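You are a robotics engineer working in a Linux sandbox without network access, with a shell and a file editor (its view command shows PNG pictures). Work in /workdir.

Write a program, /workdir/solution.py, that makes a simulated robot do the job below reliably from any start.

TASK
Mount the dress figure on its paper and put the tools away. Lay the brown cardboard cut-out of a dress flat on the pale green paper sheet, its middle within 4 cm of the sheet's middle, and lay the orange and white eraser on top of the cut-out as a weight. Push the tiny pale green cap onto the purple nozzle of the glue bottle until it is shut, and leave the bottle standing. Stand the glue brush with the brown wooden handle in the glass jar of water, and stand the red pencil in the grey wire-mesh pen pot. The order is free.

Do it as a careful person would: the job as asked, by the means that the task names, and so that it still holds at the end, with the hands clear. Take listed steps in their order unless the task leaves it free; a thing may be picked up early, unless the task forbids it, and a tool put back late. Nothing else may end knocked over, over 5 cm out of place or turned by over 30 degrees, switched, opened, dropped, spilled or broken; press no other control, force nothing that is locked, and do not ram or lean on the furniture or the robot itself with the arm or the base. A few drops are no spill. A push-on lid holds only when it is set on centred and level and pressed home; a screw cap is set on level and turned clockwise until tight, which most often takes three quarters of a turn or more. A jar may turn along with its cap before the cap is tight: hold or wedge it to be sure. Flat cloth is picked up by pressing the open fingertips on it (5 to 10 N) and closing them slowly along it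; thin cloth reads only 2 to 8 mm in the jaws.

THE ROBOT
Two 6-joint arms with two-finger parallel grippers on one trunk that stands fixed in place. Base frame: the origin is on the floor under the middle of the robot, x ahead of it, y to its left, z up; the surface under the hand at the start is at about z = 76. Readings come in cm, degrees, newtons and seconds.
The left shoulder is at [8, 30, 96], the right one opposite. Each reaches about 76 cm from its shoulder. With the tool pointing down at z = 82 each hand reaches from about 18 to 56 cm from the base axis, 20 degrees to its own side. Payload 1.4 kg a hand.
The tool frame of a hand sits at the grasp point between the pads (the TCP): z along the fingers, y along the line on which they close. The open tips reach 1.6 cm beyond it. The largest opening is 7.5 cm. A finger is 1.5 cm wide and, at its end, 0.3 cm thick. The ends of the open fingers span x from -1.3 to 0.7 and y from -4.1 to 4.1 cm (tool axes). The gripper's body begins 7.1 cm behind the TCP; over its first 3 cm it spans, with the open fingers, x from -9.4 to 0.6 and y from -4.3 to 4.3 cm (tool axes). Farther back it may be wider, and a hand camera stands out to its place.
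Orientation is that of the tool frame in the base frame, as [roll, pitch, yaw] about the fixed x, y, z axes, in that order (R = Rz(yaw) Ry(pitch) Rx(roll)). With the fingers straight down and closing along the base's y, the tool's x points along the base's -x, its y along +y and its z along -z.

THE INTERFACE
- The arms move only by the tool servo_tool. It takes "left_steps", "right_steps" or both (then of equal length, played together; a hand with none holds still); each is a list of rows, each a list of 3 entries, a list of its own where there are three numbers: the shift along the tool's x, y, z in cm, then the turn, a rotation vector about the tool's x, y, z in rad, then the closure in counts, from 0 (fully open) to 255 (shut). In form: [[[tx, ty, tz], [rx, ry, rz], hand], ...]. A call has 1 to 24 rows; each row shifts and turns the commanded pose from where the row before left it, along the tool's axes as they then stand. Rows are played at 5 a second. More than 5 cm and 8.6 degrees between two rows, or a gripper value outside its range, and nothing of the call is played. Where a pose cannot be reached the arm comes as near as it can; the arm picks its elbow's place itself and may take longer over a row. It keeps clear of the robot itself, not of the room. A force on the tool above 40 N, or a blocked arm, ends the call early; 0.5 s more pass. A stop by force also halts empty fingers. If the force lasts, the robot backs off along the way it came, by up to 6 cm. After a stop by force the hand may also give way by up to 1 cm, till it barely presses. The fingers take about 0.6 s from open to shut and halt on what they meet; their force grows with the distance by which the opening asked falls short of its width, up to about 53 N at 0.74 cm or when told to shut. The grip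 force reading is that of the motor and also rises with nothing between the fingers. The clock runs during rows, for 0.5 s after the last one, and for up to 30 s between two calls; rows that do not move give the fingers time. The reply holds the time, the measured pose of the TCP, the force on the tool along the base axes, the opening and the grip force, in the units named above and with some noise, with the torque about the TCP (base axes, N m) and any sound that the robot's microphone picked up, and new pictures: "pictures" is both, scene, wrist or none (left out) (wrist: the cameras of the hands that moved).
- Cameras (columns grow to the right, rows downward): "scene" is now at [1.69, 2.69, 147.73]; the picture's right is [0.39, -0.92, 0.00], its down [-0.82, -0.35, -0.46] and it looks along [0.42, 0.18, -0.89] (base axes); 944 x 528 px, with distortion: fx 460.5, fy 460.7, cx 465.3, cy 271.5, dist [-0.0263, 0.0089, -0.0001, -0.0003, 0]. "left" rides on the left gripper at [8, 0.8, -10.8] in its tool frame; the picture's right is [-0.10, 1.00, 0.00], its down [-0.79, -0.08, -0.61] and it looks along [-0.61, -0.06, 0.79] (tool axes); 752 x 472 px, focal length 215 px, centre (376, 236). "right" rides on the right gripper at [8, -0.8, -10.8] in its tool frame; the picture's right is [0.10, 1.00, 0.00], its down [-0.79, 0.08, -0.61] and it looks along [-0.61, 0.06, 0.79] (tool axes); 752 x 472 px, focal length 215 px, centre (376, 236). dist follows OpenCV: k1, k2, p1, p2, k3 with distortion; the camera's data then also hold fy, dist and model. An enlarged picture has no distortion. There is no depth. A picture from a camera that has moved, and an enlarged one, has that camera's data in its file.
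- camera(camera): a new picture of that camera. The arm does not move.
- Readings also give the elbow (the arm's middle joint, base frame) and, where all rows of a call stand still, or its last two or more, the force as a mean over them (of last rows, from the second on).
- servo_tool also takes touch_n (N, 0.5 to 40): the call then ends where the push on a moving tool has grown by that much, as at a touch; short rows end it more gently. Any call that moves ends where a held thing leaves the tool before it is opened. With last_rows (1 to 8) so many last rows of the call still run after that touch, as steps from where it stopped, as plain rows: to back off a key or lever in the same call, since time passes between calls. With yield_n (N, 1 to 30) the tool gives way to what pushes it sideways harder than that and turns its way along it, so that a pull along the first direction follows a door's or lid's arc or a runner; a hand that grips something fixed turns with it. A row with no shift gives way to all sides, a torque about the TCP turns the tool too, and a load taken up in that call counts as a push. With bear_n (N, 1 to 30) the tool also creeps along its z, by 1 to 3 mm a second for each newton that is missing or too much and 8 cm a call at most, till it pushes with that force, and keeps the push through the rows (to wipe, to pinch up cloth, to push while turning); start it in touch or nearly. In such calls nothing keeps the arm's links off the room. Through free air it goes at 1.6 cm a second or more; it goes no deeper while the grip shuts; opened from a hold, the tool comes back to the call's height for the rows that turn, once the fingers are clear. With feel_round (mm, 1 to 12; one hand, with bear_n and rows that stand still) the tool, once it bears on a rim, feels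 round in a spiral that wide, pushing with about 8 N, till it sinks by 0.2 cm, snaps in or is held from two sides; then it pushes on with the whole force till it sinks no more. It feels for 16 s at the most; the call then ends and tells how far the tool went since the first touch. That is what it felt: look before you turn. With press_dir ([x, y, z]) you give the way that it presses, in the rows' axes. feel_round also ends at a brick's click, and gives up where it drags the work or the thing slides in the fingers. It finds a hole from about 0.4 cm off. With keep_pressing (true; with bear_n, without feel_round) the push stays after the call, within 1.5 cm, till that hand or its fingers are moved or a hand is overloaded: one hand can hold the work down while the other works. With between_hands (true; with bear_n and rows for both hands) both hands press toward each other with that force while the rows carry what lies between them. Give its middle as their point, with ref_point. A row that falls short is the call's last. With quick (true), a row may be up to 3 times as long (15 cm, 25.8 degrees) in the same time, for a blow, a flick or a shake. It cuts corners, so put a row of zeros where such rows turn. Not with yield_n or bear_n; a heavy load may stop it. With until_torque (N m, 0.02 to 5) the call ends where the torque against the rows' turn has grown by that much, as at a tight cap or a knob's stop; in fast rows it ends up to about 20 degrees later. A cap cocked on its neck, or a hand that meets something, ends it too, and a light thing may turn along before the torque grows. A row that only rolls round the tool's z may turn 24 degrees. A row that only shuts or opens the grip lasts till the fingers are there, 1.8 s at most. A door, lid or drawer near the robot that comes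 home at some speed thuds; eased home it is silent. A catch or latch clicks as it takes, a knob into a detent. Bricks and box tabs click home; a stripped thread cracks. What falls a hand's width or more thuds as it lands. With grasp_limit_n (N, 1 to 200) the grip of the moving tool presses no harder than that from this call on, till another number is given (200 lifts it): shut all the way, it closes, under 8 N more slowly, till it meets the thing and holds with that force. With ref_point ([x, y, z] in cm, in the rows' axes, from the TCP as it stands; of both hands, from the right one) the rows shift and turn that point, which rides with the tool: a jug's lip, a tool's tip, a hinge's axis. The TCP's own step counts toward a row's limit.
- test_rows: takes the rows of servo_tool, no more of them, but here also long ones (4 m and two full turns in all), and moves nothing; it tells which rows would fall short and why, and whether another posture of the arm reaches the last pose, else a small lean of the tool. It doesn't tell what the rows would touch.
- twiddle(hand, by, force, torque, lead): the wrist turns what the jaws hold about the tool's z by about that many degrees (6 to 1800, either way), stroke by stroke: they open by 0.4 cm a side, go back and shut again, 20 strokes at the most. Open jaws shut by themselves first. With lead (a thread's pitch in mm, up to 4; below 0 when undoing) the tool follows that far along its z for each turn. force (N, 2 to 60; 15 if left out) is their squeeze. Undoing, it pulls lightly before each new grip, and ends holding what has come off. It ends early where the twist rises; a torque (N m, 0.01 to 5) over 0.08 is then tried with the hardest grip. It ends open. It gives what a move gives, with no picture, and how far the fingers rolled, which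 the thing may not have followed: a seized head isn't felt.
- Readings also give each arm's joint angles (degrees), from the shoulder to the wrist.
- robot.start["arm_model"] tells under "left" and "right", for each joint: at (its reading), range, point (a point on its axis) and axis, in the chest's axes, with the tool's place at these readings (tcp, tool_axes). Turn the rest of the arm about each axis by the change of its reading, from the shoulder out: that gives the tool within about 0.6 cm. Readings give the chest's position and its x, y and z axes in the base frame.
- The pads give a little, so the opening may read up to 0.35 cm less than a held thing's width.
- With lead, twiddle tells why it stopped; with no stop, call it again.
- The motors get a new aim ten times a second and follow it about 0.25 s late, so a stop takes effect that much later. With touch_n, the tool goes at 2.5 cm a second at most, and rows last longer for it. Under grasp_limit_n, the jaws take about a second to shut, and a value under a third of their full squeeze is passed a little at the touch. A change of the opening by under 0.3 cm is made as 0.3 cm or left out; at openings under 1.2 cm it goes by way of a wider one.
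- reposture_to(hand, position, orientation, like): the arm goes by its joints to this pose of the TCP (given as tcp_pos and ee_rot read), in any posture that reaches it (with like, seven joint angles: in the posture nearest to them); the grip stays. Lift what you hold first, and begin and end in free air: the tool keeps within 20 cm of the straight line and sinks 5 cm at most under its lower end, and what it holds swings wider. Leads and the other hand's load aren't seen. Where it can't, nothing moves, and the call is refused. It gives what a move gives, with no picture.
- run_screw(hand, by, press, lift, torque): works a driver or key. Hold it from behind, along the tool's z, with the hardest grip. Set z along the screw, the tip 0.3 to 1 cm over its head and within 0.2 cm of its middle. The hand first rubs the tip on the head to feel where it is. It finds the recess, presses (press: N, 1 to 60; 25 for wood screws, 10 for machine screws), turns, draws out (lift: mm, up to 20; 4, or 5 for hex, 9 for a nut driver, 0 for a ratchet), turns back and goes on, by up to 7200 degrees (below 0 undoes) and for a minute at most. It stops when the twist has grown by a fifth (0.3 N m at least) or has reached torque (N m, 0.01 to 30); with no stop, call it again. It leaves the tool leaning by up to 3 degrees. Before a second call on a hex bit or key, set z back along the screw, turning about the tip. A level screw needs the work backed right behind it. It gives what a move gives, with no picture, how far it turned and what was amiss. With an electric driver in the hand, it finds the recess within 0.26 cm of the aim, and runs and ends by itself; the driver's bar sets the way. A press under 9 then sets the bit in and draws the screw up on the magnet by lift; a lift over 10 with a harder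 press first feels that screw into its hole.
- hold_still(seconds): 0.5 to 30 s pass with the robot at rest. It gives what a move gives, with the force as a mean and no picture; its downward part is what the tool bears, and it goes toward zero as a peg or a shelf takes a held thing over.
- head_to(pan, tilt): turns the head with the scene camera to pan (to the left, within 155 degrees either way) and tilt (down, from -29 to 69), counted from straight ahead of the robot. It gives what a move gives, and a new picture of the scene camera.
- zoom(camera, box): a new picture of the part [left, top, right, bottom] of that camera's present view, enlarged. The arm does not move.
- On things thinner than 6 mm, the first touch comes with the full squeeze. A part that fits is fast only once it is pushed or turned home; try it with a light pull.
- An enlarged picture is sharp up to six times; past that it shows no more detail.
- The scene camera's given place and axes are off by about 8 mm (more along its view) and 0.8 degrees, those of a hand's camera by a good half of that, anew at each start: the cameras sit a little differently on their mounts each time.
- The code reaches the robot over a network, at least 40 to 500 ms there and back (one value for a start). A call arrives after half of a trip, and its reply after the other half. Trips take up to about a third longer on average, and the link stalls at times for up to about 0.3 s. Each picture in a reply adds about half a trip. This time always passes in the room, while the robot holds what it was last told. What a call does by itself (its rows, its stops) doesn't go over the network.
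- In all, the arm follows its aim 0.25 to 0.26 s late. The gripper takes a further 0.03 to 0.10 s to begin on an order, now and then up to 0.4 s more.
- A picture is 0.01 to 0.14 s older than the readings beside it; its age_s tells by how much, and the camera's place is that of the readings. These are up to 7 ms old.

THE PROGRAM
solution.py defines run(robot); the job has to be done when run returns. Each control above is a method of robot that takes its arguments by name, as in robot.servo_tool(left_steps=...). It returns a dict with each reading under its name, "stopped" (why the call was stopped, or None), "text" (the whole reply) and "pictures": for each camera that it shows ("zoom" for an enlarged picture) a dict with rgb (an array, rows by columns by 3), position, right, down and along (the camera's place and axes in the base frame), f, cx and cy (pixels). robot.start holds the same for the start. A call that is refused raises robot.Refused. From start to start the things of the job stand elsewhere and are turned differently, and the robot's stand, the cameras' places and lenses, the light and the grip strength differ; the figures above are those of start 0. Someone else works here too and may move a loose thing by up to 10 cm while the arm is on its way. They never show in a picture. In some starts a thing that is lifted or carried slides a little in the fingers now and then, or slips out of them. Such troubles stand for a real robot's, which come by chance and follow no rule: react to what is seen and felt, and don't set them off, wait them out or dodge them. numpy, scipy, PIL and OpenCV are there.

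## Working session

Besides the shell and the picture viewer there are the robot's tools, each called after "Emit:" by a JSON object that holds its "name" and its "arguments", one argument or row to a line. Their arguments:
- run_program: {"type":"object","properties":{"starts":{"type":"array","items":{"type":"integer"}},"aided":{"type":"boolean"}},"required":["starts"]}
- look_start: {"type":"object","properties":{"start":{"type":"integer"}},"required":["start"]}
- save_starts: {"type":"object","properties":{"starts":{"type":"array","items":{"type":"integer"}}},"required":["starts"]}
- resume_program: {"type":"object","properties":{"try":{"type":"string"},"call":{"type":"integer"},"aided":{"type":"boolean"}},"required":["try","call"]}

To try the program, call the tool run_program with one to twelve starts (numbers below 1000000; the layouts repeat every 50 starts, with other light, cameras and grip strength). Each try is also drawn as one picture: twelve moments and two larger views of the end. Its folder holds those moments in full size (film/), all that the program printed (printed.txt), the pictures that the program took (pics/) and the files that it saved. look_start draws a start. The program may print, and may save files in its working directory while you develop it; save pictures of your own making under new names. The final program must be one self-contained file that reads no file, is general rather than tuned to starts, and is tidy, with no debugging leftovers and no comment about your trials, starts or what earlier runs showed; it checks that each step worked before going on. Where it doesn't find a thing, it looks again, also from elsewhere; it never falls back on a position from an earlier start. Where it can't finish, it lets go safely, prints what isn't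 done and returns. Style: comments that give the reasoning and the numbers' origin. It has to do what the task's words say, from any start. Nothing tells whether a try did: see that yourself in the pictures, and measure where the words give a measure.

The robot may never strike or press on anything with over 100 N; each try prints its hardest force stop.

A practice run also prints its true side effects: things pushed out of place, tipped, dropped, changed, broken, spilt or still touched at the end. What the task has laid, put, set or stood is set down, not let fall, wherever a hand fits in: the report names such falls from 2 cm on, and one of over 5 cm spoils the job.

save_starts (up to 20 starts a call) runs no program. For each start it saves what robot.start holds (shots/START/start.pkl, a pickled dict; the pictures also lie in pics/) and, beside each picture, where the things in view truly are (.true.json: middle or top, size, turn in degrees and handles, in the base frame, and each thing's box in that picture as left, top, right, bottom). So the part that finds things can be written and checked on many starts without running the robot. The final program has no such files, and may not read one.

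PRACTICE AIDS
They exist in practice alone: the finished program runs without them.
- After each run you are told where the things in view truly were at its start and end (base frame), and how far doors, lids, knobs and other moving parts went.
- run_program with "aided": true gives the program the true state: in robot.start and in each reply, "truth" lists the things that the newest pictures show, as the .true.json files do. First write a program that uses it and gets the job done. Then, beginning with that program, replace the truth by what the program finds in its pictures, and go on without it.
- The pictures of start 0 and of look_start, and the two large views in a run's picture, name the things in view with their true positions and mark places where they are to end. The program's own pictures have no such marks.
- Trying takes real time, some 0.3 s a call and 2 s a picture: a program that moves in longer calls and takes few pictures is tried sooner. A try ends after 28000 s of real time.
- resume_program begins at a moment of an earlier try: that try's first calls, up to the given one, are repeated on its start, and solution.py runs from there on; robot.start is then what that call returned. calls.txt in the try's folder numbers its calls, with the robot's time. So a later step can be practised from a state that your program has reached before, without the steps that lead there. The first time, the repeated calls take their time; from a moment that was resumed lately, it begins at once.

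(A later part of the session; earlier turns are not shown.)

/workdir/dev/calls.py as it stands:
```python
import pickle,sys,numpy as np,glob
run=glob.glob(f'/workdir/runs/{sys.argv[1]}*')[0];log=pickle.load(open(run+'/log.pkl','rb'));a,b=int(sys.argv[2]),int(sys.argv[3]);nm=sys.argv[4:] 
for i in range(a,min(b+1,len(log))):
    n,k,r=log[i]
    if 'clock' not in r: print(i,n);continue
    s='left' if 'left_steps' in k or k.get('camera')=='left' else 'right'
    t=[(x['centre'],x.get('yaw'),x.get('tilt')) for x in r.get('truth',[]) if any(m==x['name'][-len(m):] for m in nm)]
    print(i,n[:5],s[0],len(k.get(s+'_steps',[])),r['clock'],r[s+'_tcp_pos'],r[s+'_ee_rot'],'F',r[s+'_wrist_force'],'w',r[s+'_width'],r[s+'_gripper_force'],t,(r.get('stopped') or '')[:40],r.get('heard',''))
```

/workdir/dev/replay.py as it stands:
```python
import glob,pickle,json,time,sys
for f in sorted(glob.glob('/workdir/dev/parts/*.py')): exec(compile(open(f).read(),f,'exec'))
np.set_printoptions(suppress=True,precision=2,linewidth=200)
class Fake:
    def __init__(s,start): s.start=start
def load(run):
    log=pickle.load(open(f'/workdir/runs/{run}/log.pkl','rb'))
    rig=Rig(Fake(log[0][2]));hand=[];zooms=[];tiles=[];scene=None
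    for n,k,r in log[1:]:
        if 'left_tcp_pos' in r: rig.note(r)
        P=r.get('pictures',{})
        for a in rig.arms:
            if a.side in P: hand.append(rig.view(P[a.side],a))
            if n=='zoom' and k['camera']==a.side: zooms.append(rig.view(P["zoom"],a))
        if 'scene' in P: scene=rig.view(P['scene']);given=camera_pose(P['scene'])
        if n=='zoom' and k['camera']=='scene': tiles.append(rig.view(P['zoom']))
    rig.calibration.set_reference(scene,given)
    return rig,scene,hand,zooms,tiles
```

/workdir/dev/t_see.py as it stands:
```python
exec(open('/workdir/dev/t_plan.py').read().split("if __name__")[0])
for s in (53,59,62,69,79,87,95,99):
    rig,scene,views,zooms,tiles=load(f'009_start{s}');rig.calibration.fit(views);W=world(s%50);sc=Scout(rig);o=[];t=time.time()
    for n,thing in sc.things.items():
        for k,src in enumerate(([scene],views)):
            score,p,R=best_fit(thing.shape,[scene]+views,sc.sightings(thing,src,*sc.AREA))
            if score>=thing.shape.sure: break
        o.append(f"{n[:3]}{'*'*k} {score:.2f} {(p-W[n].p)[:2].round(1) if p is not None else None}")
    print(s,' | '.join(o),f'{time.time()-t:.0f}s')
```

Emit:
{"name": "run_program", "arguments": {
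  "starts": [200,208,230,203],
  "aided": true
}}

```text
start 200: the program ran to its end; ended at 536 s after 284 calls; force stops 0; side effects: none; picture: runs/017_start200/film.png
truly, at the start (base frame, cm): cardboard dress cut-out middle [57.0, -18.0, 76.2], turned -42.0 degrees; green paper sheet middle [34.0, -7.0, 76.2], its own corners [[23.1, 7.6, 76.1], [23.9, -22.0, 77.0], [44.9, -21.3, 77.4], [44.1, 8.1, 76.1]], 100% lying open; eraser middle [65.8, 2.2, 76.6], turned 81.0 degrees; glue bottle middle [48.0, 12.3, 82.4], turned 113.0 degrees; glue brush middle [31.8, 39.0, 76.6], turned -95.0 degrees; brush water jar middle [58.0, -1.2, 80.4], turned -158.0 degrees; pencil middle [46.6, 33.0, 76.4], turned 107.0 degrees; pen pot middle [68.1, 15.4, 80.9], turned 11.0 degrees; glue bottle cap middle [38.0, 15.0, 77.1], turned -90.0 degrees; rolled paper rose middle [57.0, -48.5, 76.6], turned -90.0 degrees; masking tape roll middle [65.0, 40.0, 76.9], turned -90.0 degrees; rolled paper rose middle [61.5, -52.5, 76.6], turned -90.0 degrees; cardboard base middle [34.9, 64.8, 76.5], turned 0.0 degrees; wooden star middle [71.0, -47.2, 76.2], turned -80.0 degrees; wooden star middle [69.6, -52.6, 76.2], turned -50.0 degrees; photo frame middle [77.6, 31.6, 76.5], turned -90.0 degrees
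truly, at the end (base frame, cm): cardboard dress cut-out middle [33.6, -7.2, 76.3], turned -90.0 degrees; green paper sheet middle [34.0, -7.0, 76.2], its own corners [[23.1, 7.5, 76.1], [23.9, -22.0, 77.0], [44.8, -21.3, 77.4], [44.1, 8.1, 76.1]], 100% lying open; eraser middle [66.1, 2.2, 76.6], turned 79.0 degrees; glue bottle middle [48.0, 12.3, 82.4], turned 113.0 degrees; glue brush middle [59.8, -2.2, 84.3], turned 150.0 degrees; brush water jar middle [58.0, -1.2, 80.4], turned -158.0 degrees; pencil middle [69.4, 14.7, 83.5], turned 160.0 degrees; pen pot middle [68.1, 15.4, 80.9], turned 11.0 degrees; cardboard base middle [34.9, 64.8, 76.5], turned 0.0 degrees
truly, parts that move: glue gun stand turns from 0 (shut) to 95 (open) degrees: 0.2 at the start, 0.2 to 0.2 on the way, 0.2 at the end; glue gun switch slides from 0 (shut) to 7 (open) mm: 0 at the start, 0 to 0 on the way, 0 at the end; glue stick in the gun slides from 0 (shut) to 52 (open) mm: 0 at the start, 0 to 0 on the way, 0 at the end; printer print key slides from 0 (shut) to 2 (open) mm: -0 at the start, -0 to -0 on the way, -0 at the end; printer power key slides from 0 (shut) to 2 (open) mm: -0 at the start, -0 to -0 on the way, -0 at the end; printer lid turns from 0 (shut) to 105 (open) degrees: -0 at the start, -0 to -0 on the way, -0 at the end
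Looking again: stopped in row 6 (right hand): the held thing left the tool; the commanded pose is now the meas
Looking again: the eraser lies otherwise than planned for
Looking again: the eraser lies otherwise than planned for
Looking again: the eraser lies otherwise than planned for
Looking again: the eraser lies otherwise than planned for
Not done: lay the eraser on the cut-out

start 208: the program ran to its end; ended at 529 s after 244 calls; force stops 0; side effects: none; picture: runs/017_start208/film.png
truly, at the start (base frame, cm): cardboard dress cut-out middle [60.9, -13.5, 76.2], turned -35.0 degrees; green paper sheet middle [34.0, -7.0, 76.2], its own corners [[23.1, 7.6, 76.1], [23.9, -22.0, 77.0], [44.9, -21.3, 77.4], [44.1, 8.1, 76.1]], 100% lying open; eraser middle [62.5, 0.1, 76.6], turned 88.0 degrees; glue bottle middle [50.4, 15.6, 82.4], turned 175.0 degrees; glue brush middle [37.1, 41.8, 76.6], turned 90.0 degrees; brush water jar middle [58.5, 9.6, 80.4], turned -95.0 degrees; pencil middle [43.1, 24.1, 76.4], turned -150.0 degrees; pen pot middle [68.8, 18.7, 80.9], turned -16.0 degrees; glue bottle cap middle [38.0, 15.0, 77.1], turned -90.0 degrees; rolled paper rose middle [57.0, -48.5, 76.6], turned -90.0 degrees; masking tape roll middle [65.0, 40.0, 76.9], turned -90.0 degrees; rolled paper rose middle [63.5, -47.5, 76.6], turned -90.0 degrees; rolled paper rose middle [61.5, -52.5, 76.6], turned -90.0 degrees; cardboard base middle [34.9, 64.8, 76.5], turned 0.0 degrees; wooden star middle [71.0, -47.2, 76.2], turned -80.0 degrees; wooden star middle [69.6, -52.6, 76.2], turned -50.0 degrees
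truly, at the end (base frame, cm): cardboard dress cut-out middle [61.1, -13.6, 76.2], turned -34.0 degrees; green paper sheet middle [34.0, -7.0, 76.2], its own corners [[23.1, 7.6, 76.1], [23.9, -22.0, 77.0], [44.9, -21.3, 77.4], [44.1, 8.1, 76.1]], 100% lying open; eraser middle [62.5, 0.1, 76.6], turned 88.0 degrees; glue bottle middle [50.4, 15.7, 82.4], turned 175.0 degrees; glue brush middle [59.2, 7.7, 84.3], turned 111.0 degrees; brush water jar middle [58.5, 9.6, 80.4], turned -95.0 degrees; pencil middle [70.0, 17.7, 83.5], turned 131.0 degrees; pen pot middle [68.8, 18.7, 80.9], turned -16.0 degrees; cardboard base middle [34.9, 64.8, 76.5], turned 0.0 degrees
truly, parts that move: glue gun stand turns from 0 (shut) to 95 (open) degrees: 0.2 at the start, 0.2 to 0.2 on the way, 0.2 at the end; glue gun trigger slides from 0 (shut) to 11 (open) mm: -0 at the start, -0 to -0 on the way, -0 at the end; glue stick in the gun slides from 0 (shut) to 52 (open) mm: 0 at the start, 0 to 0 on the way, 0 at the end; printer print key slides from 0 (shut) to 2 (open) mm: -0 at the start, -0 to -0 on the way, -0 at the end; printer lid turns from 0 (shut) to 105 (open) degrees: -0 at the start, -0 to -0 on the way, -0 at the end
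Not done: lay the cut-out on the sheet; lay the eraser on the cut-out

start 230: the program ran to its end; ended at 595 s after 290 calls; force stops 0; side effects: none; picture: runs/017_start230/film.png
truly, at the start (base frame, cm): cardboard dress cut-out middle [54.9, -23.8, 76.2], turned -118.0 degrees; green paper sheet middle [34.0, -12.0, 76.2], its own corners [[23.1, 2.6, 76.1], [23.9, -27.0, 77.0], [44.9, -26.3, 77.4], [44.1, 3.1, 76.1]], 100% lying open; eraser middle [63.4, -14.5, 76.6], turned 12.0 degrees; glue bottle middle [55.9, 8.7, 82.4], turned 103.0 degrees; glue brush middle [30.7, 28.3, 76.6], turned -28.0 degrees; brush water jar middle [53.4, -0.8, 80.4], turned 144.0 degrees; pencil middle [45.7, 25.4, 76.4], turned -104.0 degrees; pen pot middle [68.4, 5.9, 80.9], turned -110.0 degrees; glue bottle cap middle [38.0, 10.0, 77.1], turned -90.0 degrees; masking tape roll middle [65.0, 35.0, 76.9], turned -90.0 degrees; rolled paper rose middle [57.0, -53.5, 76.6], turned -90.0 degrees; cardboard base middle [34.9, 59.8, 76.5], turned 0.0 degrees; rolled paper rose middle [63.5, -52.5, 76.6], turned -90.0 degrees; rolled paper rose middle [61.5, -57.5, 76.6], turned -90.0 degrees; lake photo middle [56.5, 61.5, 76.1], its own corners [[51.3, 64.1, 76.0], [52.1, 57.7, 76.0], [61.7, 58.9, 76.0], [60.9, 65.3, 76.0]], 100% lying open; photo frame middle [77.6, 26.6, 76.5], turned -90.0 degrees
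truly, at the end (base frame, cm): cardboard dress cut-out middle [33.2, -11.9, 76.2], turned -89.0 degrees; green paper sheet middle [34.0, -11.5, 76.2], its own corners [[22.9, 2.9, 76.1], [24.1, -26.7, 77.0], [45.1, -25.7, 77.4], [43.8, 3.7, 76.1]], 100% lying open; eraser middle [33.1, -12.8, 76.9], turned -41.0 degrees; glue bottle middle [55.6, 8.8, 82.4], turned 103.0 degrees; glue brush middle [54.1, -2.7, 84.3], turned 109.0 degrees; brush water jar middle [53.4, -0.8, 80.4], turned 144.0 degrees; pencil middle [68.0, 4.2, 83.6], turned -118.0 degrees; pen pot middle [68.4, 5.9, 80.9], turned -110.0 degrees; cardboard base middle [34.9, 59.8, 76.5], turned 0.0 degrees
truly, parts that move: glue gun stand turns from 0 (shut) to 95 (open) degrees: 0.2 at the start, 0.2 to 0.2 on the way, 0.2 at the end; printer print key slides from 0 (shut) to 2 (open) mm: -0 at the start, -0 to -0 on the way, -0 at the end; printer power key slides from 0 (shut) to 2 (open) mm: -0 at the start, -0 to -0 on the way, -0 at the end; printer lid turns from 0 (shut) to 105 (open) degrees: -0 at the start, -0 to -0 on the way, -0 at the end
Looking again: stopped in row 6 (right hand): the held thing left the tool; the commanded pose is now the meas
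Looking again: the cap does not go into its place
Done: all five steps are checked.

start 203: the program ran to its end; ended at 485 s after 231 calls; force stops 0; side effects: none; picture: runs/017_start203/film.png
truly, at the start (base frame, cm): cardboard dress cut-out middle [48.1, -21.2, 76.2], turned 75.0 degrees; green paper sheet middle [24.0, -17.0, 76.2], its own corners [[13.1, -2.4, 76.1], [13.9, -32.0, 77.0], [34.9, -31.3, 77.4], [34.1, -1.9, 76.1]], 100% lying open; eraser middle [53.4, -13.1, 76.6], turned -179.0 degrees; glue bottle middle [25.7, 10.7, 82.4], turned -63.0 degrees; glue brush middle [22.4, 19.8, 76.6], turned 12.0 degrees; brush water jar middle [58.6, -0.2, 80.4], turned -27.0 degrees; pencil middle [46.5, 18.0, 76.4], turned -90.0 degrees; pen pot middle [48.1, -1.4, 80.9], turned 6.0 degrees; masking tape roll middle [55.0, 30.0, 76.9], turned -90.0 degrees; glue bottle cap middle [28.0, 5.0, 77.1], turned -90.0 degrees; lake photo middle [46.5, 56.5, 76.1], its own corners [[41.3, 59.1, 76.0], [42.1, 52.7, 76.0], [51.7, 53.9, 76.0], [50.9, 60.3, 76.0]], 100% lying open; photo frame middle [67.6, 21.6, 76.5], turned -90.0 degrees; cardboard strut middle [60.0, 51.0, 76.2], turned -102.0 degrees; cardboard base middle [24.9, 54.8, 76.5], turned 0.0 degrees; rolled paper rose middle [47.0, -58.5, 76.6], turned -90.0 degrees; rolled paper rose middle [53.5, -57.5, 76.6], turned -90.0 degrees
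truly, at the end (base frame, cm): cardboard dress cut-out middle [24.1, -16.5, 76.2], turned 139.0 degrees; green paper sheet middle [23.6, -16.4, 76.1], its own corners [[13.0, -1.6, 76.1], [13.1, -31.2, 77.0], [34.1, -31.1, 77.4], [34.0, -1.6, 76.2]], 100% lying open; eraser middle [23.9, -18.2, 76.9], turned -98.0 degrees; glue bottle middle [25.7, 10.7, 82.4], turned -63.0 degrees; glue brush middle [59.6, -2.0, 84.3], turned 114.0 degrees; brush water jar middle [58.6, -0.2, 80.4], turned -27.0 degrees; pencil middle [47.8, -2.9, 83.5], turned 79.0 degrees; pen pot middle [48.1, -1.4, 80.9], turned 6.0 degrees; cardboard base middle [24.9, 54.8, 76.5], turned 0.0 degrees; lake photo middle [46.5, 56.5, 76.1], its own corners [[41.3, 59.1, 76.0], [42.1, 52.7, 76.0], [51.7, 53.9, 76.0], [50.9, 60.3, 76.0]], 100% lying open; rolled paper rose middle [47.0, -58.5, 76.6], turned -90.0 degrees; poppies photo middle [47.5, 66.0, 76.2], its own corners [[43.2, 69.9, 76.0], [42.2, 63.6, 76.0], [51.8, 62.1, 76.0], [52.8, 68.4, 76.0]], 100% lying open; rolled paper rose middle [51.5, -62.5, 76.6], turned -90.0 degrees
truly, parts that move: printer power key slides from 0 (shut) to 2 (open) mm: -0 at the start, -0 to -0 on the way, -0 at the end; printer print key slides from 0 (shut) to 2 (open) mm: -0 at the start, -0 to -0 on the way, -0 at the end; glue gun stand turns from 0 (shut) to 95 (open) degrees: 0.2 at the start, 0.2 to 0.2 on the way, 0.2 at the end; glue stick in the gun slides from 0 (shut) to 52 (open) mm: 0 at the start, 0 to 0 on the way, 0 at the end; glue gun switch slides from 0 (shut) to 7 (open) mm: 0 at the start, 0 to 0 on the way, 0 at the end
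Looking again: the eraser lies otherwise than planned for
Looking again: stopped in row 5 (left hand): the held thing left the tool; the commanded pose is now the measu
Done: all five steps are checked.
```

```bash
cd /workdir; grep -v "^19 \|^2[0-2] " runs/017_start200/debug.txt | cut -c1-170 | head -70; echo; grep -v "^19 \|^2[0-2] " runs/017_start208/debug.txt | cut -c1-170 | head -24
```

```text
24    spot cut-out hand True 0.98/0.97 [ 56.79 -17.97  76.  ] ([57.0, -18.0, 76.2], -42.0, 0)
24   measure cut-out True
32    spot cut-out 1 True 0.96/0.91 [ 49.9 -22.1  76. ] ([50.2, -22.1, 76.2], -42.0, 0)
32  plan MountFigure cut-out 0.0 right
35    spot cut-out hand True 0.89/0.86 [ 49.98 -22.13  76.  ] ([50.2, -22.1, 76.2], -42.0, 0)
35   measure cut-out True
40 Looking again: stopped in row 6 (right hand): the held thing left the tool; the commanded pose is now the measured one
64    spot cut-out 11 True 0.93/0.81 [ 50.23 -21.99  76.  ] ([50.5, -21.9, 76.2], -44.0, 0)
64  plan MountFigure cut-out 0.0 right
67    spot cut-out hand True 0.89/0.87 [ 50.41 -22.02  76.  ] ([50.5, -21.9, 76.2], -44.0, 0)
67   measure cut-out True
75 lifted cut-out r tilt0 w3.04 bel [ 50.38 -22.12  80.33] true ([50.5, -22.1, 80.3], -44.0, 0) tgt (array([33.59, -7.16, 76.  ]), ([34.0, -7.0, 76.2], None, None))
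78    remains sheet 1.0
78   measure sheet True
78 over cut-out r tilt0 w3.02 bel [33.52 -7.01 79.95] true ([33.8, -7.0, 80.0], -90.0, 0) tgt (array([33.59, -7.16, 76.  ]), ([34.0, -7.0, 76.2], None, None))
83    remains sheet 1.0
88    spot cut-out 1 True 0.96/0.93 [33.46 -7.37 76.  ] ([33.6, -7.2, 76.3], -90.0, 1)
88  drag eraser 11.6 [-6.31  6.42  0.  ]
88  plan WeighDown eraser inf None
93    spot eraser hand True 0.86/0.78 [65.6   0.05 76.6 ] ([65.8, 2.2, 76.6], 81.0, 0)
93   measure eraser True
106    spot eraser 1 True 0.79/0.54 [66.09  1.12 76.6 ] ([66.0, 2.2, 76.6], 79.0, 0)
106  drag eraser 11.3 [-3.45 -8.31  0.  ]
106  plan WeighDown eraser inf None
111    spot eraser hand True 0.43/0.26 [66.39  1.47 76.6 ] ([66.0, 2.2, 76.6], 79.0, 0)
111   measure eraser True
111 Looking again: the eraser lies otherwise than planned for
118    spot eraser 1 True 0.80/0.56 [65.94  0.94 76.6 ] ([66.0, 2.2, 76.6], 79.0, 0)
118  drag eraser 11.4 [-6.32  6.41  0.  ]
118  plan WeighDown eraser inf None
123    spot eraser hand True 0.86/0.77 [65.87  0.04 76.6 ] ([66.0, 2.2, 76.6], 79.0, 0)
123   measure eraser True
136    spot eraser 1 True 0.79/0.57 [66.   1.1 76.6] ([66.0, 2.2, 76.6], 79.0, 0)
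136  drag eraser 11.3 [-6.34  6.39  0.  ]
136  plan WeighDown eraser inf None
141    spot eraser hand True 0.87/0.78 [65.82  0.13 76.6 ] ([66.0, 2.2, 76.6], 79.0, 0)
141   measure eraser True
154    spot eraser 1 True 0.81/0.59 [65.91  1.17 76.6 ] ([66.1, 2.2, 76.6], 79.0, 0)
154  drag eraser 10.8 [-6.34  6.39  0.  ]
154  plan WeighDown eraser inf None
159    spot eraser hand True 0.86/0.77 [65.86  0.09 76.6 ] ([66.1, 2.2, 76.6], 79.0, 0)
159   measure eraser True
159 Looking again: the eraser lies otherwise than planned for
164    spot eraser 1 True 0.81/0.58 [65.96  1.12 76.6 ] ([66.1, 2.2, 76.6], 79.0, 0)
164  drag eraser 11.4 [-6.34  6.39  0.  ]
164  plan WeighDown eraser inf None
169    spot eraser hand True 0.86/0.78 [65.83  0.12 76.6 ] ([66.1, 2.2, 76.6], 79.0, 0)
169   measure eraser True
169 Looking again: the eraser lies otherwise than planned for
174    spot eraser 1 True 0.79/0.58 [65.93  1.14 76.6 ] ([66.1, 2.2, 76.6], 79.0, 0)
174  drag eraser 11.3 [-6.34  6.39  0.  ]
174  plan WeighDown eraser inf None
179    spot eraser hand True 0.86/0.79 [65.93 -0.03 76.6 ] ([66.1, 2.2, 76.6], 79.0, 0)
179   measure eraser True
179 Looking again: the eraser lies otherwise than planned for
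184    spot eraser 1 True 0.80/0.59 [65.93  1.17 76.6 ] ([66.1, 2.2, 76.6], 79.0, 0)
184  plan CapBottle cap 0.2 left
189    spot cap hand True 0.98/0.94 [37.58 14.85 76.  ] 0.96/0.69 [38.11 15.66 76.75] ([38.0, 15.0, 77.1], -90.0, 0)
189   measure cap True
198 lifted cap l tilt0 w1.12 bel [37.46 14.63 80.69] true ([37.9, 14.9, 81.4], -96.0, 2) tgt (array([47.8, 12.1, 76. ]), ([48.0, 12.3, 82.4], 113.0, 0))
201    spot bottle hand True 0.76/0.71 [47.55 12.25 76.  ] ([48.0, 12.3, 82.4], 113.0, 0)
201   measure bottle True
201 over cap l tilt1 w1.12 bel [47.69 12.06 90.51] true ([48.0, 12.0, 91.2], -107.0, 2) tgt (array([47.55, 12.25, 76.  ]), ([48.0, 12.3, 82.4], 113.0, 0))
216    spot bottle 1 True 0.64/0.42 [47.82 12.19 76.  ] ([48.0, 12.3, 82.4], 113.0, 0)
216  plan StandIn pencil 0.3 left
220    spot pencil hand True 1.00/0.92 [45.94 33.81 76.4 ] ([46.6, 33.0, 76.4], 107.0, 0)
220   measure pencil True
229 lifted pencil l tilt10 w0.56 bel [45.64 33.82 80.58] true ([46.3, 32.8, 80.5], 107.0, 42) tgt (array([68.02, 15.32, 76.  ]), ([68.1, 15.4, 80.9], 11.0, 0))
238    remains pot 0.99
238   measure pot True

25    spot cut-out hand True 0.94/0.74 [ 63.09 -13.92  76.  ] ([60.9, -13.5, 76.2], -35.0, 0)
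25   measure cut-out True
39    spot cut-out 1 True 0.89/0.81 [ 62.1  -13.74  76.  ] ([60.9, -13.5, 76.2], -35.0, 0)
39  drag cut-out 5.5 [-4.82  7.6   0.  ]
39  plan MountFigure cut-out inf None
43    spot cut-out hand True 0.93/0.75 [ 62.85 -14.08  76.  ] ([60.9, -13.5, 76.2], -35.0, 0)
43   measure cut-out True
57    spot cut-out 1 True 0.90/0.82 [ 62.1  -13.74  76.  ] ([60.9, -13.5, 76.2], -35.0, 0)
57  drag cut-out 5.5 [-4.82  7.6   0.  ]
57  plan MountFigure cut-out inf None
61    spot cut-out hand True 0.92/0.74 [ 63.07 -14.    76.  ] ([60.9, -13.5, 76.2], -35.0, 0)
61   measure cut-out True
75    spot cut-out 1 True 0.90/0.81 [ 62.09 -13.73  76.  ] ([60.9, -13.5, 76.2], -34.0, 0)
75  drag cut-out 5.5 [-4.82  7.6   0.  ]
75  plan MountFigure cut-out inf None
79    spot cut-out hand True 0.92/0.78 [ 63.03 -13.92  76.  ] ([60.9, -13.5, 76.2], -34.0, 0)
79   measure cut-out True
91    spot cut-out 1 True 0.90/0.81 [ 62.17 -13.73  76.  ] ([61.0, -13.5, 76.2], -34.0, 0)
91  drag cut-out 5.5 [-4.82  7.6   0.  ]
91  plan MountFigure cut-out inf None
95    spot cut-out hand True 0.92/0.61 [ 63.25 -13.73  76.  ] ([61.0, -13.5, 76.2], -34.0, 0)
95   measure cut-out True
109    spot cut-out 1 True 0.90/0.81 [ 62.23 -13.77  76.  ] ([61.0, -13.6, 76.2], -34.0, 0)
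109  drag cut-out 5.6 [-4.82  7.6   0.  ]
```

```bash
cd /workdir; head -12 runs/017_start208/debug.txt | cut -c1-150; python3 dev/calls.py 017_start208 23 38 cut-out | cut -c1-200; python3 dev/calls.py 017_start200 91 104 eraser| cut -c1-200; python3 dev/calls.py 017_start200 35 42 cut-out | cut -c1-220
```

```text
21    spot bottle 11 True 0.66/0.40 [52.15 15.2  76.  ] ([50.4, 15.6, 82.4], 175.0, 0)
21    spot pot 11 True 0.79/0.71 [70.17 18.32 76.  ] ([68.8, 18.7, 80.9], -16.0, 0)
21    spot jar 11 True 0.57/0.47 [59.67  9.3  76.  ] ([58.5, 9.6, 80.4], -95.0, 0)
21    spot sheet 11 True 0.99/0.93 [35.09 -7.25 76.  ] ([34.0, -7.0, 76.2], None, None)
21    spot cut-out 11 True 0.92/0.85 [ 62.11 -13.7   76.  ] ([60.9, -13.5, 76.2], -35.0, 0)
21    spot eraser 11 True 0.95/0.81 [63.67 -1.25 76.6 ] ([62.5, 0.1, 76.6], 88.0, 0)
21    spot pencil 11 True 1.00/0.98 [43.97 23.72 76.4 ] ([43.1, 24.1, 76.4], -150.0, 0)
21    spot brush 11 True 0.75/0.71 [38.34 41.75 76.6 ] ([37.1, 41.8, 76.6], 90.0, 1)
21    spot cap 11 True 0.94/0.84 [39.16 14.82 76.  ] 0.71/0.54 [85.32 28.96 76.75] ([38.0, 15.0, 77.1], -90.0, 0)
21  drag cut-out 5.5 [-4.82  7.6   0.  ]
21  plan MountFigure cut-out inf None
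25    spot cut-out hand True 0.94/0.74 [ 63.09 -13.92  76.  ] ([60.9, -13.5, 76.2], -35.0, 0)
23 servo l 17 50.0 [61.37, 27.35, 95.46] [-159.5, 27.0, -125.0] F [-11.0, 1.4, -4.6] w 0.0 40.2 [([60.9, -13.5, 76.2], -35.0, 0)]  
24 servo l 16 53.9 [60.9, -12.47, 81.35] [-135.2, 22.7, -129.6] F [-6.7, 5.2, 2.2] w 0.0 40.2 [([60.9, -13.5, 76.2], -35.0, 0)]  
25 camera
26 servo l 6 56.0 [61.91, -12.64, 78.64] [-135.0, 22.8, -128.6] F [0.7, -0.7, 2.1] w 0.0 40.5 [([60.9, -13.5, 76.2], -35.0, 0)]  
27 servo l 3 57.3 [61.81, -12.2, 77.22] [-135.7, 23.2, -128.5] F [-0.9, 0.6, 1.8] w 0.0 40.2 [([60.9, -13.5, 76.2], -35.0, 0)]  
28 servo l 3 58.5 [61.82, -12.51, 77.01] [-135.3, 22.7, -128.9] F [-1.6, 0.6, 0.2] w 0.0 39.8 [([60.9, -13.5, 76.2], -35.0, 0)]  
29 servo l 4 60.2 [61.92, -12.32, 77.2] [-136.4, 23.0, -128.9] F [-3.5, 2.4, 0.0] w 0.0 40.5 [([60.9, -13.5, 76.2], -35.0, 0)]  
30 servo l 3 61.6 [62.08, -12.72, 79.04] [-135.6, 22.5, -129.2] F [-7.2, 5.3, 2.2] w 0.0 40.5 [([60.9, -13.5, 76.2], -35.0, 0)]  
31 servo l 10 64.2 [62.08, -12.75, 76.92] [-134.5, 22.9, -128.1] F [-3.1, 3.6, 3.2] w 0.0 40.0 [([60.9, -13.5, 76.2], -35.0, 0)]  
32 servo l 4 65.8 [62.09, -12.7, 76.81] [-134.9, 23.0, -128.4] F [0.5, 0.0, 3.0] w 0.0 40.4 [([60.9, -13.5, 76.2], -35.0, 0)]  
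33 servo l 18 70.2 [61.39, -11.09, 76.88] [-135.1, 23.1, -128.2] F [10.6, -9.6, 1.1] w 0.0 40.3 [([60.9, -13.5, 76.2], -35.0, 0)]  
34 servo l 18 74.5 [59.5, -8.48, 76.51] [-135.5, 22.9, -128.8] F [5.3, -5.5, 0.9] w 0.0 40.4 [([60.9, -13.5, 76.2], -35.0, 0)]  
35 servo l 18 78.8 [57.07, -5.2, 76.42] [-135.6, 22.8, -129.4] F [4.9, -4.9, 0.6] w 0.0 40.0 [([60.9, -13.5, 76.2], -35.0, 0)]  
36 servo l 7 80.8 [56.98, -5.23, 80.44] [-136.0, 22.7, -128.8] F [-0.1, 1.1, -3.1] w 0.0 40.5 [([60.9, -13.5, 76.2], -35.0, 0)]  
37 servo l 15 85.0 [53.67, 36.48, 94.5] [-164.6, 25.4, -123.0] F [5.7, 0.9, -0.4] w 0.0 40.4 [([60.9, -13.5, 76.2], -35.0, 0)]  
38 servo l 15 88.7 [14.12, 59.97, 99.12] [179.9, 0.0, -104.8] F [0.8, -0.8, -1.3] w 0.0 39.8 [([60.9, -13.5, 76.2], -35.0, 0)]  
91 servo l 15 179.3 [65.47, 3.73, 82.9] [165.1, 50.5, 107.7] F [-3.2, 0.9, 3.1] w 0.0 41.1 [([65.8, 2.2, 76.6], 81.0, 0)]  
92 camera
93 zoom
94 servo l 5 181.2 [65.81, 2.78, 80.19] [165.0, 50.5, 107.0] F [-5.7, 2.2, 1.6] w 0.0 41.6 [([65.8, 2.2, 76.6], 81.0, 0)]  
95 servo l 3 182.4 [65.48, 2.58, 79.48] [165.6, 50.9, 107.1] F [-3.5, 0.4, 1.4] w 0.0 41.0 [([65.8, 2.2, 76.6], 81.0, 0)]  
96 servo l 3 183.6 [65.57, 2.56, 79.56] [165.2, 50.8, 107.1] F [-4.3, 1.9, 0.2] w 0.0 40.7 [([65.8, 2.2, 76.6], 81.0, 0)]  
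97 servo l 3 184.8 [65.53, 2.65, 79.49] [165.5, 50.6, 107.3] F [-6.4, 2.4, 0.5] w 0.0 41.1 [([65.8, 2.2, 76.6], 81.0, 0)]  
98 servo l 3 186.0 [65.59, 2.57, 79.57] [165.1, 50.8, 107.0] F [-4.3, 2.5, 0.9] w 0.0 40.5 [([65.8, 2.2, 76.6], 81.0, 0)]  
99 servo l 6 187.9 [65.96, 2.56, 78.64] [164.3, 50.9, 106.5] F [-13.7, 4.7, 3.7] w 0.0 41.2 [([65.8, 2.2, 76.6], 81.0, 0)]  
100 servo l 4 189.3 [66.0, 2.68, 78.56] [164.0, 50.9, 106.3] F [6.1, -1.6, 2.6] w 0.0 40.7 [([65.8, 2.2, 76.6], 81.0, 0)]  
101 servo l 19 193.7 [62.56, 5.49, 77.5] [167.0, 49.9, 108.3] F [6.2, -4.3, -1.2] w 0.0 40.5 [([66.0, 2.2, 76.6], 79.0, 0)]  
102 servo l 19 198.1 [58.76, 8.97, 77.46] [167.5, 50.1, 108.6] F [5.3, -2.9, -1.2] w 0.0 41.0 [([66.0, 2.2, 76.6], 79.0, 0)]  
103 servo l 6 199.9 [58.64, 8.93, 81.67] [165.4, 50.5, 107.4] F [-0.2, 0.2, -1.7] w 0.0 40.8 [([66.0, 2.2, 76.6], 79.0, 0)]  
104 servo l 15 203.7 [46.35, 46.12, 95.78] [-174.5, 28.5, -177.0] F [0.0, -0.8, -1.6] w 0.0 40.6 [([66.0, 2.2, 76.6], 79.0, 0)]  
35 camera
36 servo r 5 77.4 [52.35, -19.56, 79.06] [-180.0, 4.0, -134.5] F [-3.0, -0.1, 1.3] w 5.0 0.0 [([50.2, -22.1, 76.2], -42.0, 0)]  
37 servo r 7 79.4 [52.38, -19.42, 77.61] [-179.8, 4.4, -134.1] F [-2.7, 0.0, 3.1] w 5.0 0.1 [([50.2, -22.1, 76.2], -42.0, 0)]  
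38 servo r 4 80.8 [52.4, -19.31, 77.63] [-179.9, 4.4, -134.0] F [4.4, 0.5, 4.7] w 5.0 0.0 [([50.2, -22.1, 76.2], -42.0, 0)]  
39 servo r 4 83.6 [52.36, -19.33, 77.61] [179.9, 4.5, -134.2] F [0.4, 0.4, 3.8] w 3.06 14.8 [([50.1, -22.1, 76.2], -42.0, 0)]  
40 servo r 6 86.1 [52.38, -19.5, 82.09] [-179.9, 3.8, -134.5] F [-4.6, -1.1, -0.8] w 1.28 0.0 [([50.5, -21.9, 76.2], -44.0, 0)] stopped in row 6 (right hand): the held  
41 servo r 1 87.1 [52.36, -19.55, 82.02] [-179.9, 3.7, -134.5] F [-4.0, -0.3, -1.2] w 2.58 0.2 [([50.5, -21.9, 76.2], -44.0, 0)]  
42 servo r 1 88.1 [52.68, -19.44, 82.45] [-179.6, 4.2, -134.5] F [2.8, 1.4, 0.8] w 3.78 0.1 [([50.5, -21.9, 76.2], -44.0, 0)]  
```

```bash
cd /workdir; cat dev/ident.py | head -80; cat dev/errs.py | head -40
```

```text
import sys;sys.argv=sys.argv[:1]+['1']
src=open('/workdir/dev/t_see.py').read().split("if __name__")[0];exec(src)
from scipy.sparse import lil_matrix
def tipdata(rig,hand):
    out=[]
    for a in rig.arms:
        pts=np.array([[.57,-3.93,1.6],[.57,3.93,1.6]]);px=[]
        vs=[v for v in hand if v.arm is a]
        for P in pts:
            l=(P-a.mount[0])@a.mount[1];due=l[:2]/l[2]*vs[0].f+vs[0].c
            f=[x for x in (fingertip(v,due) for v in vs) if x is not None];px.append(np.median(f,0))
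        out.append((vs[0],pts,np.array(px)))
    return out
def ident(run,s):
    rig,scene,hand,zooms,tiles=load(run);c=rig.calibration;c.tips=tipdata(rig,hand);c.start(hand);T=truth(s%50)[0]
    ctl=[]  # view idx(-1 scene), true point, pixel
    for n,z in (('cut-out',.3),('eraser',.7),('pencil',.4),('brush',.6),('cap',1.1)):
        sh=SHAPES[n];C=[x for v in [scene]+hand[:6] for x in sh.search(v,(5,85,-60,55))];C=[x for x in C if norm(x[0][:2]-tpos(T,n))<3]
        S=sh.joint_score([scene]+hand,np.array([x[0] for x in C]),np.array([x[1] for x in C]),sh.step);p0,R0=C[S.argmax()]
        for i,v in enumerate([scene]+hand):
            if sh.score(v,p0[None],R0[None],sh.step)[0]<.45: continue
            p,R=sh.refine([v],p0,R0,sh.slides(),[.4,.2])
            if sh.score(v,p[None],R[None],sh.step)[0]>.7 and norm(p-v.p)<(55 if i else 200): ctl.append((i-1,np.r_[tpos(T,n),76+z],v.project(np.r_[p[:2],76+z])))
    N=len(hand);M=len(c.corners);mot=np.array([v.motors for v in hand]);side=np.array([rig.arms.index(v.arm) for v in hand])
    vi=np.concatenate([np.full(len(x[1]),k) for k,x in enumerate(c.sightings)]);li=np.concatenate([x[1] for x in c.sightings]);px=np.vstack([x[2] for x in c.sightings])
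    cv=np.array([x[0] for x in ctl]);cP=np.array([x[1] for x in ctl]);cpx=np.array([x[2] for x in ctl])
    def res(y):
        x=y[:30];d=y[30:30+6*N].reshape(N,6);h=y[30+6*N:][:M];sh=y[30+6*N+M:-12].reshape(M,2)
        P=np.zeros((N+1,3));A=np.zeros((N+1,3,3));P[-1],A[-1]=c.scene_pose(c.given,x)
        for k,a in enumerate(rig.arms): P[:-1][side==k],A[:-1][side==k]=c.hand_camera_pose(a,mot[side==k]+d[side==k],x)
        B=y[-12:].reshape(2,6);Z=rot(B[:,3:]*[1,1,0])[side];b=np.array([a.chain.base for a in rig.arms])[side];P[:-1]=apply(Z,P[:-1]-b)+b+B[side,:3];A[:-1]=Z@A[:-1]
        L=c.landmarks(x,h)+np.c_[sh,0*h];l=apply(inverse(A[vi]),L[li]-P[vi]);r=l[:,:2]/l[:,2:]*hand[0].f+hand[0].c-px
        l=apply(inverse(A[cv]),cP-P[cv]);F=np.where(cv[:,None]<0,scene.f,hand[0].f);C=np.where(cv[:,None]<0,scene.c,hand[0].c);r2=l[:,:2]/l[:,2:]*F+C-cpx
        tp=[]
        for v,pts,pp in c.tips:
            m=c.mount(v.arm,x);l=(pts-m[0])@m[1];tp.append(l[:,:2]/l[:,2:]*v.f+v.c-pp)
        return r,r2,np.vstack(tp),x,d,h,sh
    y=np.r_[c.x,np.zeros(6*N),c.heights,np.zeros(2*M+12)]
    groups=[[k] for k in range(30)]
    from scipy.sparse import csr_matrix,diags
    for it in range(14):
        r,r2,tp,x,d,h,sh=res(y);f=np.r_[r.ravel(),r2.ravel(),tp.ravel()];nr=len(f);rows=[];cols=[];vals=[]
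        rv=np.r_[np.repeat(vi,2),np.repeat(cv,2),np.full(8,-1)];rl=np.r_[np.repeat(li,2),np.full(2*len(cv)+8,-1)]
        def col(idx,colof):
            z=y.copy();z[idx]+=1e-5;a,b,t=res(z)[:3];g=(np.r_[a.ravel(),b.ravel(),t.ravel()]-f)/1e-5;m=colof>=0;rows.append(np.flatnonzero(m));cols.append(colof[m]);vals.append(g[m])
        for k in list(range(30))+list(range(len(y)-12,len(y))): col([k],np.full(nr,k))
        for k in range(6): col(30+k+6*np.arange(N),np.where(rv>=0,30+k+6*rv,-1))
        col(30+6*N+np.arange(M),np.where(rl>=0,30+6*N+rl,-1))
        for k in range(2): col(30+6*N+M+k+2*np.arange(M),np.where(rl>=0,30+6*N+M+k+2*rl,-1))
        J=csr_matrix((np.concatenate(vals),(np.concatenate(rows),np.concatenate(cols))),(nr,len(y)))
        sl=max(3*.7**it,.6);w=np.repeat(np.r_[1/(sl**2+norm(r)**2),3/(sl**2*4+norm(r2)**2),np.full(4,4.)],2)
        pri=np.r_[(c.SPREAD*1.5)**-2.,np.full(6*N,rad(.3)**-2),1/(.3**2+h**2*2),np.full(2*M,.15**-2),np.tile([1,1,1,1e3,1e3,1e3],2)]
        y=y-np.linalg.solve((J.T@diags(w)@J).toarray()+np.diag(pri),J.T@(w*f)+pri*y)
    r,r2,tp,x,d,h,sh=res(y);print(run,len(r),'res',np.percentile(norm(r),[25,50,75]),'ctl',len(r2),np.percentile(norm(r2),[25,50,75]),'h',np.percentile(h[np.bincount(li,minlength=M)>4],[10,25,50,75,90]),'tip',np.abs(tp).max())
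    print(' trunk',y[-12:].reshape(2,6)*[1,1,1,57.3,57.3,57.3]);print(' scene',x[:3],np.degrees(x[3:6]),'was',c.x[:3],np.degrees(c.x[3:6]))
    cnt=np.bincount(vi[norm(r)<1],minlength=N);out=[]
    for k,a in enumerate(rig.arms):
        m=(side==k)&(cnt>20);print(' ',a.side,np.degrees(c.share(a,x)[:6]),c.share(a,x)[6:9],np.degrees(c.share(a,x)[9:]),'sd',np.degrees(d[m].std(0)),'was',np.degrees(c.share(a)[:6]))
        out.append(dict(q=mot[side==k],d=d[side==k]+c.share(a,x)[:6],cnt=cnt[side==k],side=a.side,run=run,share=c.share(a,x),x=x))
    return out
if __name__=='__main__':
    pickle.dump([o for s in (62,87,99) for o in ident(f'010_start{s}',s)],open('/tmp/ident.pkl','wb'))
import re,sys,glob,numpy as np
np.set_printoptions(precision=1,suppress=True,sign=' ',floatmode='fixed')
for run in sorted(glob.glob(f'/workdir/runs/{sys.argv[1]}*')):
    o={}
    for l in open(run+'/debug.txt'):
        m=re.match(r'\d+ (\w+) (\S+) .*true(\[.*?\]) tgt(\[.*?\]|None) bel\[(.*?)\] \[(.*?)\]',l)
        if m and m[1] in('lifted','over'): o.setdefault(m[2][:3],[]).append(np.array(eval(m[3]))-np.array(m[5].split(),float))
    print(run[-6:],' '.join(f'{k}{v[-1]-v[-2]}' for k,v in o.items() if len(v)>1))
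```

```bash
cd /workdir; sed -n '1,200p' runs/017_start230/debug.txt | grep -v "measure\|^21 " | cut -c1-170 | sed -n '1,52p'; python3 dev/grasps.py all 017
```

```text
24    spot cut-out hand True 0.80/0.80 [ 54.46 -24.57  76.  ] ([54.9, -23.8, 76.2], -118.0, 0)
53    spot cut-out 11 True 0.95/0.90 [ 54.24 -24.46  76.  ] ([54.9, -23.8, 76.2], -118.0, 0)
53  plan MountFigure cut-out 0.5 right
56    spot cut-out hand True 0.80/0.80 [ 54.5  -24.42  76.  ] ([54.9, -23.8, 76.2], -118.0, 0)
61 lifted cut-out r tilt10 w3.04 bel [ 54.38 -24.56  80.12] true ([54.7, -23.7, 80.1], -118.0, 1) tgt (array([ 33.31, -12.41,  76.  ]), ([34.0, -12.0, 76.2], None, None))
64    remains sheet 1.0
64 over cut-out r tilt10 w3.04 bel [ 33.2  -12.57  79.89] true ([33.6, -12.3, 80.0], -90.0, 1) tgt (array([ 33.31, -12.41,  76.  ]), ([34.0, -12.0, 76.2], None, None))
69    remains sheet 1.0
74    spot sheet 1 True 0.99/0.99 [ 33.41 -11.94  76.  ] ([34.0, -11.4, 76.2], None, None)
74    spot cut-out 1 True 0.94/0.91 [ 33.05 -11.92  76.05] ([33.6, -11.6, 76.3], -89.0, 1)
74  plan WeighDown eraser 1.3 right
79    spot eraser hand True 0.83/0.83 [ 62.   -15.18  76.6 ] ([63.4, -14.5, 76.6], 12.0, 0)
88 lifted eraser r tilt29 w2.13 bel [ 61.88 -15.27  80.63] true ([63.2, -14.4, 80.5], 12.0, 1) tgt (array([ 33.05, -11.92,  76.05]), ([33.6, -11.6, 76.3], -89.0, 1))
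92    spot cut-out hand True 0.98/0.95 [ 33.12 -11.99  76.05] ([33.6, -11.6, 76.3], -89.0, 1)
92 over eraser r tilt30 w2.13 bel [ 32.06 -11.98  80.88] true ([33.4, -12.2, 80.9], -39.0, 0) tgt (array([ 33.12, -11.99,  76.05]), ([33.6, -11.6, 76.3], -89.0, 1))
98    remains cut-out 0.94
103    spot cut-out 1 True 0.92/0.88 [ 32.69 -12.17  76.  ] ([33.2, -11.9, 76.2], -89.0, 0)
103    spot eraser 1 True 0.90/0.75 [ 31.98 -12.6   76.6 ] ([33.1, -12.8, 76.9], -41.0, 0)
103  plan CapBottle cap 6.3 left
103  plan SetAside cap 6.3 left
108    spot cap hand True 0.98/0.96 [37.36  9.74 76.  ] 0.97/0.84 [36.98  8.17 76.75] ([38.0, 10.0, 77.1], -90.0, 0)
115 lifted cap l tilt30 w1.08 bel [37.3   9.8  80.44] true ([37.9, 10.0, 81.4], -76.0, 4) tgt (array([55.77,  8.42, 76.  ]), ([55.9, 8.7, 82.4], 103.0, 0))
118    spot bottle hand True 0.80/0.75 [55.62  7.87 76.  ] ([55.9, 8.7, 82.4], 103.0, 0)
118 over cap l tilt30 w1.08 bel [55.71  8.36 90.47] true ([56.2, 8.7, 91.4], -36.0, 3) tgt (array([55.62,  7.87, 76.  ]), ([55.9, 8.7, 82.4], 103.0, 0))
123   NOT DOWN cap [ 0.59 -0.2   2.14]
130    spot bottle hand True 0.77/0.73 [55.7   7.95 76.  ] ([55.9, 8.7, 82.4], 103.0, 0)
130 over cap l tilt30 w1.08 bel [55.64  7.87 90.35] true ([56.1, 8.1, 91.3], -36.0, 3) tgt (array([55.7 ,  7.95, 76.  ]), ([55.9, 8.7, 82.4], 103.0, 0))
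136   NOT DOWN cap [ 0.54 -0.3   2.15]
140    spot bottle hand True 0.78/0.73 [55.72  7.92 76.  ] ([55.9, 8.7, 82.4], 103.0, 0)
140 over cap l tilt30 w1.08 bel [55.67  8.04 90.46] true ([56.1, 8.3, 91.4], -36.0, 3) tgt (array([55.72,  7.92, 76.  ]), ([55.9, 8.7, 82.4], 103.0, 0))
146   NOT DOWN cap [ 0.56 -0.19  2.18]
147 Looking again: the cap does not go into its place
148 over cap l tilt30 w1.08 bel [53.95 24.2  80.06] true ([54.4, 24.3, 81.1], -16.0, 3) tgt None
157    spot bottle 1 True 0.70/0.46 [56.1  8.4 76. ] ([55.9, 8.7, 82.4], 103.0, 0)
157    spot cap 1 True 0.88/0.70 [53.93 23.89 76.  ] 0.86/0.68 [53.26 23.6  76.75] ([54.2, 24.3, 77.1], -17.0, 0)
157  plan CapBottle cap 6.3 left
157  plan SetAside cap 6.3 left
161    spot cap hand True 0.96/0.93 [53.91 24.04 76.  ] 0.96/0.83 [55.49 24.28 76.75] ([54.2, 24.3, 77.1], -17.0, 0)
169 lifted cap l tilt30 w1.17 bel [54.07 24.14 80.62] true ([54.5, 24.6, 81.8], -15.0, 1) tgt (array([56.1,  8.4, 76. ]), ([55.9, 8.7, 82.4], 103.0, 0))
173    spot bottle hand True 0.78/0.73 [55.67  7.82 76.  ] ([55.9, 8.7, 82.4], 103.0, 0)
173 over cap l tilt30 w1.17 bel [56.1   8.38 90.6 ] true ([56.7, 8.9, 91.8], -65.0, 2) tgt (array([55.67,  7.82, 76.  ]), ([55.9, 8.7, 82.4], 103.0, 0))
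177   NOT DOWN cap [ 0.93 -0.45  1.81]
181    spot bottle hand True 0.76/0.72 [55.75  7.87 76.  ] ([55.9, 8.7, 82.4], 103.0, 0)
181 over cap l tilt29 w1.17 bel [55.52  7.9  90.31] true ([56.1, 8.4, 91.5], -65.0, 2) tgt (array([55.75,  7.87, 76.  ]), ([55.9, 8.7, 82.4], 103.0, 0))
184   NOT DOWN cap [ 0.98 -0.36  1.83]
190    spot bottle hand True 0.77/0.72 [55.9   8.12 76.  ] ([55.9, 8.7, 82.4], 103.0, 0)
190 over cap l tilt29 w1.17 bel [55.7   7.88 90.7 ] true ([56.3, 8.4, 91.9], -35.0, 1) tgt (array([55.9 ,  8.12, 76.  ]), ([55.9, 8.7, 82.4], 103.0, 0))
200    spot bottle 1 True 0.66/0.43 [55.34  8.39 76.  ] ([55.6, 8.8, 82.4], 103.0, 0)
200  plan StandIn pencil 0.5 left
204    spot pencil hand True 1.00/0.99 [45.12 24.75 76.4 ] ([45.7, 25.4, 76.4], -104.0, 0)
213 lifted pencil l tilt10 w0.62 bel [44.98 24.81 80.88] true ([45.6, 25.5, 80.8], -105.0, 2) tgt (array([68.02,  5.25, 76.  ]), ([68.4, 5.9, 80.9], -110.0, 0))
218    remains pot 1.0
017_start200 39 cut r tilt4 z77.63>77.61 Fz4.7 w3.06 g14.8 moved [-0.1  0.   0. ] LEFT +1 z82.09 dt2
017_start200 74 cut r tilt4 z77.59>77.6 Fz4.5 w3.04 g13.6 moved [ 0.1 -0.1  0. ] opened +10
017_start200 197 cap l tilt2 z77.84>77.75 Fz1.1 w1.2 g25.9 moved [0.1 0.  0.1] opened +14
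017_start200 228 pencil l tilt-7 z77.3>77.29 Fz3.1 w0.56 g49.0 moved [-0.5 -0.2  0.1] opened +18
017_start200 262 brush l tilt-13 z78.08>78.07 Fz4.1 w0.62 g45.8 moved [-0.5  0.  -0.1] opened +17
017_start203 28 cut r tilt-10 z77.66>77.64 Fz2.6 w3.07 g12.5 moved [0.2 0.  0. ] opened +10
017_start203 64 eraser r tilt10 z78.33>78.09 Fz4.6 w2.25 g11.1 moved [0. 0. 0.] opened +14
017_start203 93 cap l tilt-2 z78.54>78.32 Fz1.5 w1.32 g30.8 moved [-0.1  0.   0.1] opened +11
017_start203 116 pencil l tilt-5 z77.37>77.36 Fz2.6 w0.61 g45.9 moved [0.1 0.  0. ] LEFT +1 z81.67 dt2
017_start203 152 pencil l tilt-6 z77.36>77.36 Fz4.3 w0.57 g36.6 moved [-0.1  0.   0. ] opened +16
017_start203 182 brush l tilt-16 z77.35>77.33 Fz5.5 w0.73 g37.1 moved [ 0.   0.1 -0.1] opened +11
017_start203 209 brush l tilt-13 z78.29>78.27 Fz3.6 w0.61 g45.4 moved [-0.3  0.   0. ] opened +17
017_start208 159 cap l tilt-12 z78.54>78.56 Fz1.0 w1.18 g30.6 moved [0.1 0.1 0.1] opened +15
017_start208 190 pencil l tilt8 z77.5>77.5 Fz3.3 w0.53 g45.7 moved [-0.2  0.2  0. ] opened +19
017_start208 225 brush l tilt-10 z77.61>77.6 Fz3.9 w0.61 g37.6 moved [ 0.   0.  -0.1] opened +14
017_start230 28 cut r tilt12 z77.86>77.86 Fz3.6 w3.04 g14.9 moved [0. 0. 0.] LEFT +1 z82.2 dt3
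017_start230 60 cut r tilt12 z77.89>77.87 Fz4.2 w3.04 g15.5 moved [0.  0.1 0. ] opened +10
017_start230 87 eraser r tilt33 z78.43>78.41 Fz1.6 w2.13 g15.6 moved [0. 0. 0.] opened +12
017_start230 114 cap l tilt30 z78.58>78.79 Fz0.3 w1.08 g28.0 moved [ 0.3 -0.2  0.1] opened +39
017_start230 168 cap l tilt30 z78.33>78.34 Fz0.7 w1.17 g28.3 moved [0.1 0.2 0.2] opened +28
017_start230 212 pencil l tilt-10 z77.64>77.64 Fz4.3 w0.62 g51.1 moved [0. 0. 0.] opened +13
017_start230 241 brush l tilt-10 z77.65>77.66 Fz2.8 w0.64 g52.8 moved [ 0.  -0.1 -0.1] opened +13
017_start230 270 brush l tilt-10 z77.7>77.69 Fz3.9 w0.62 g47.4 moved [-0.1  0.   0. ] opened +15
```

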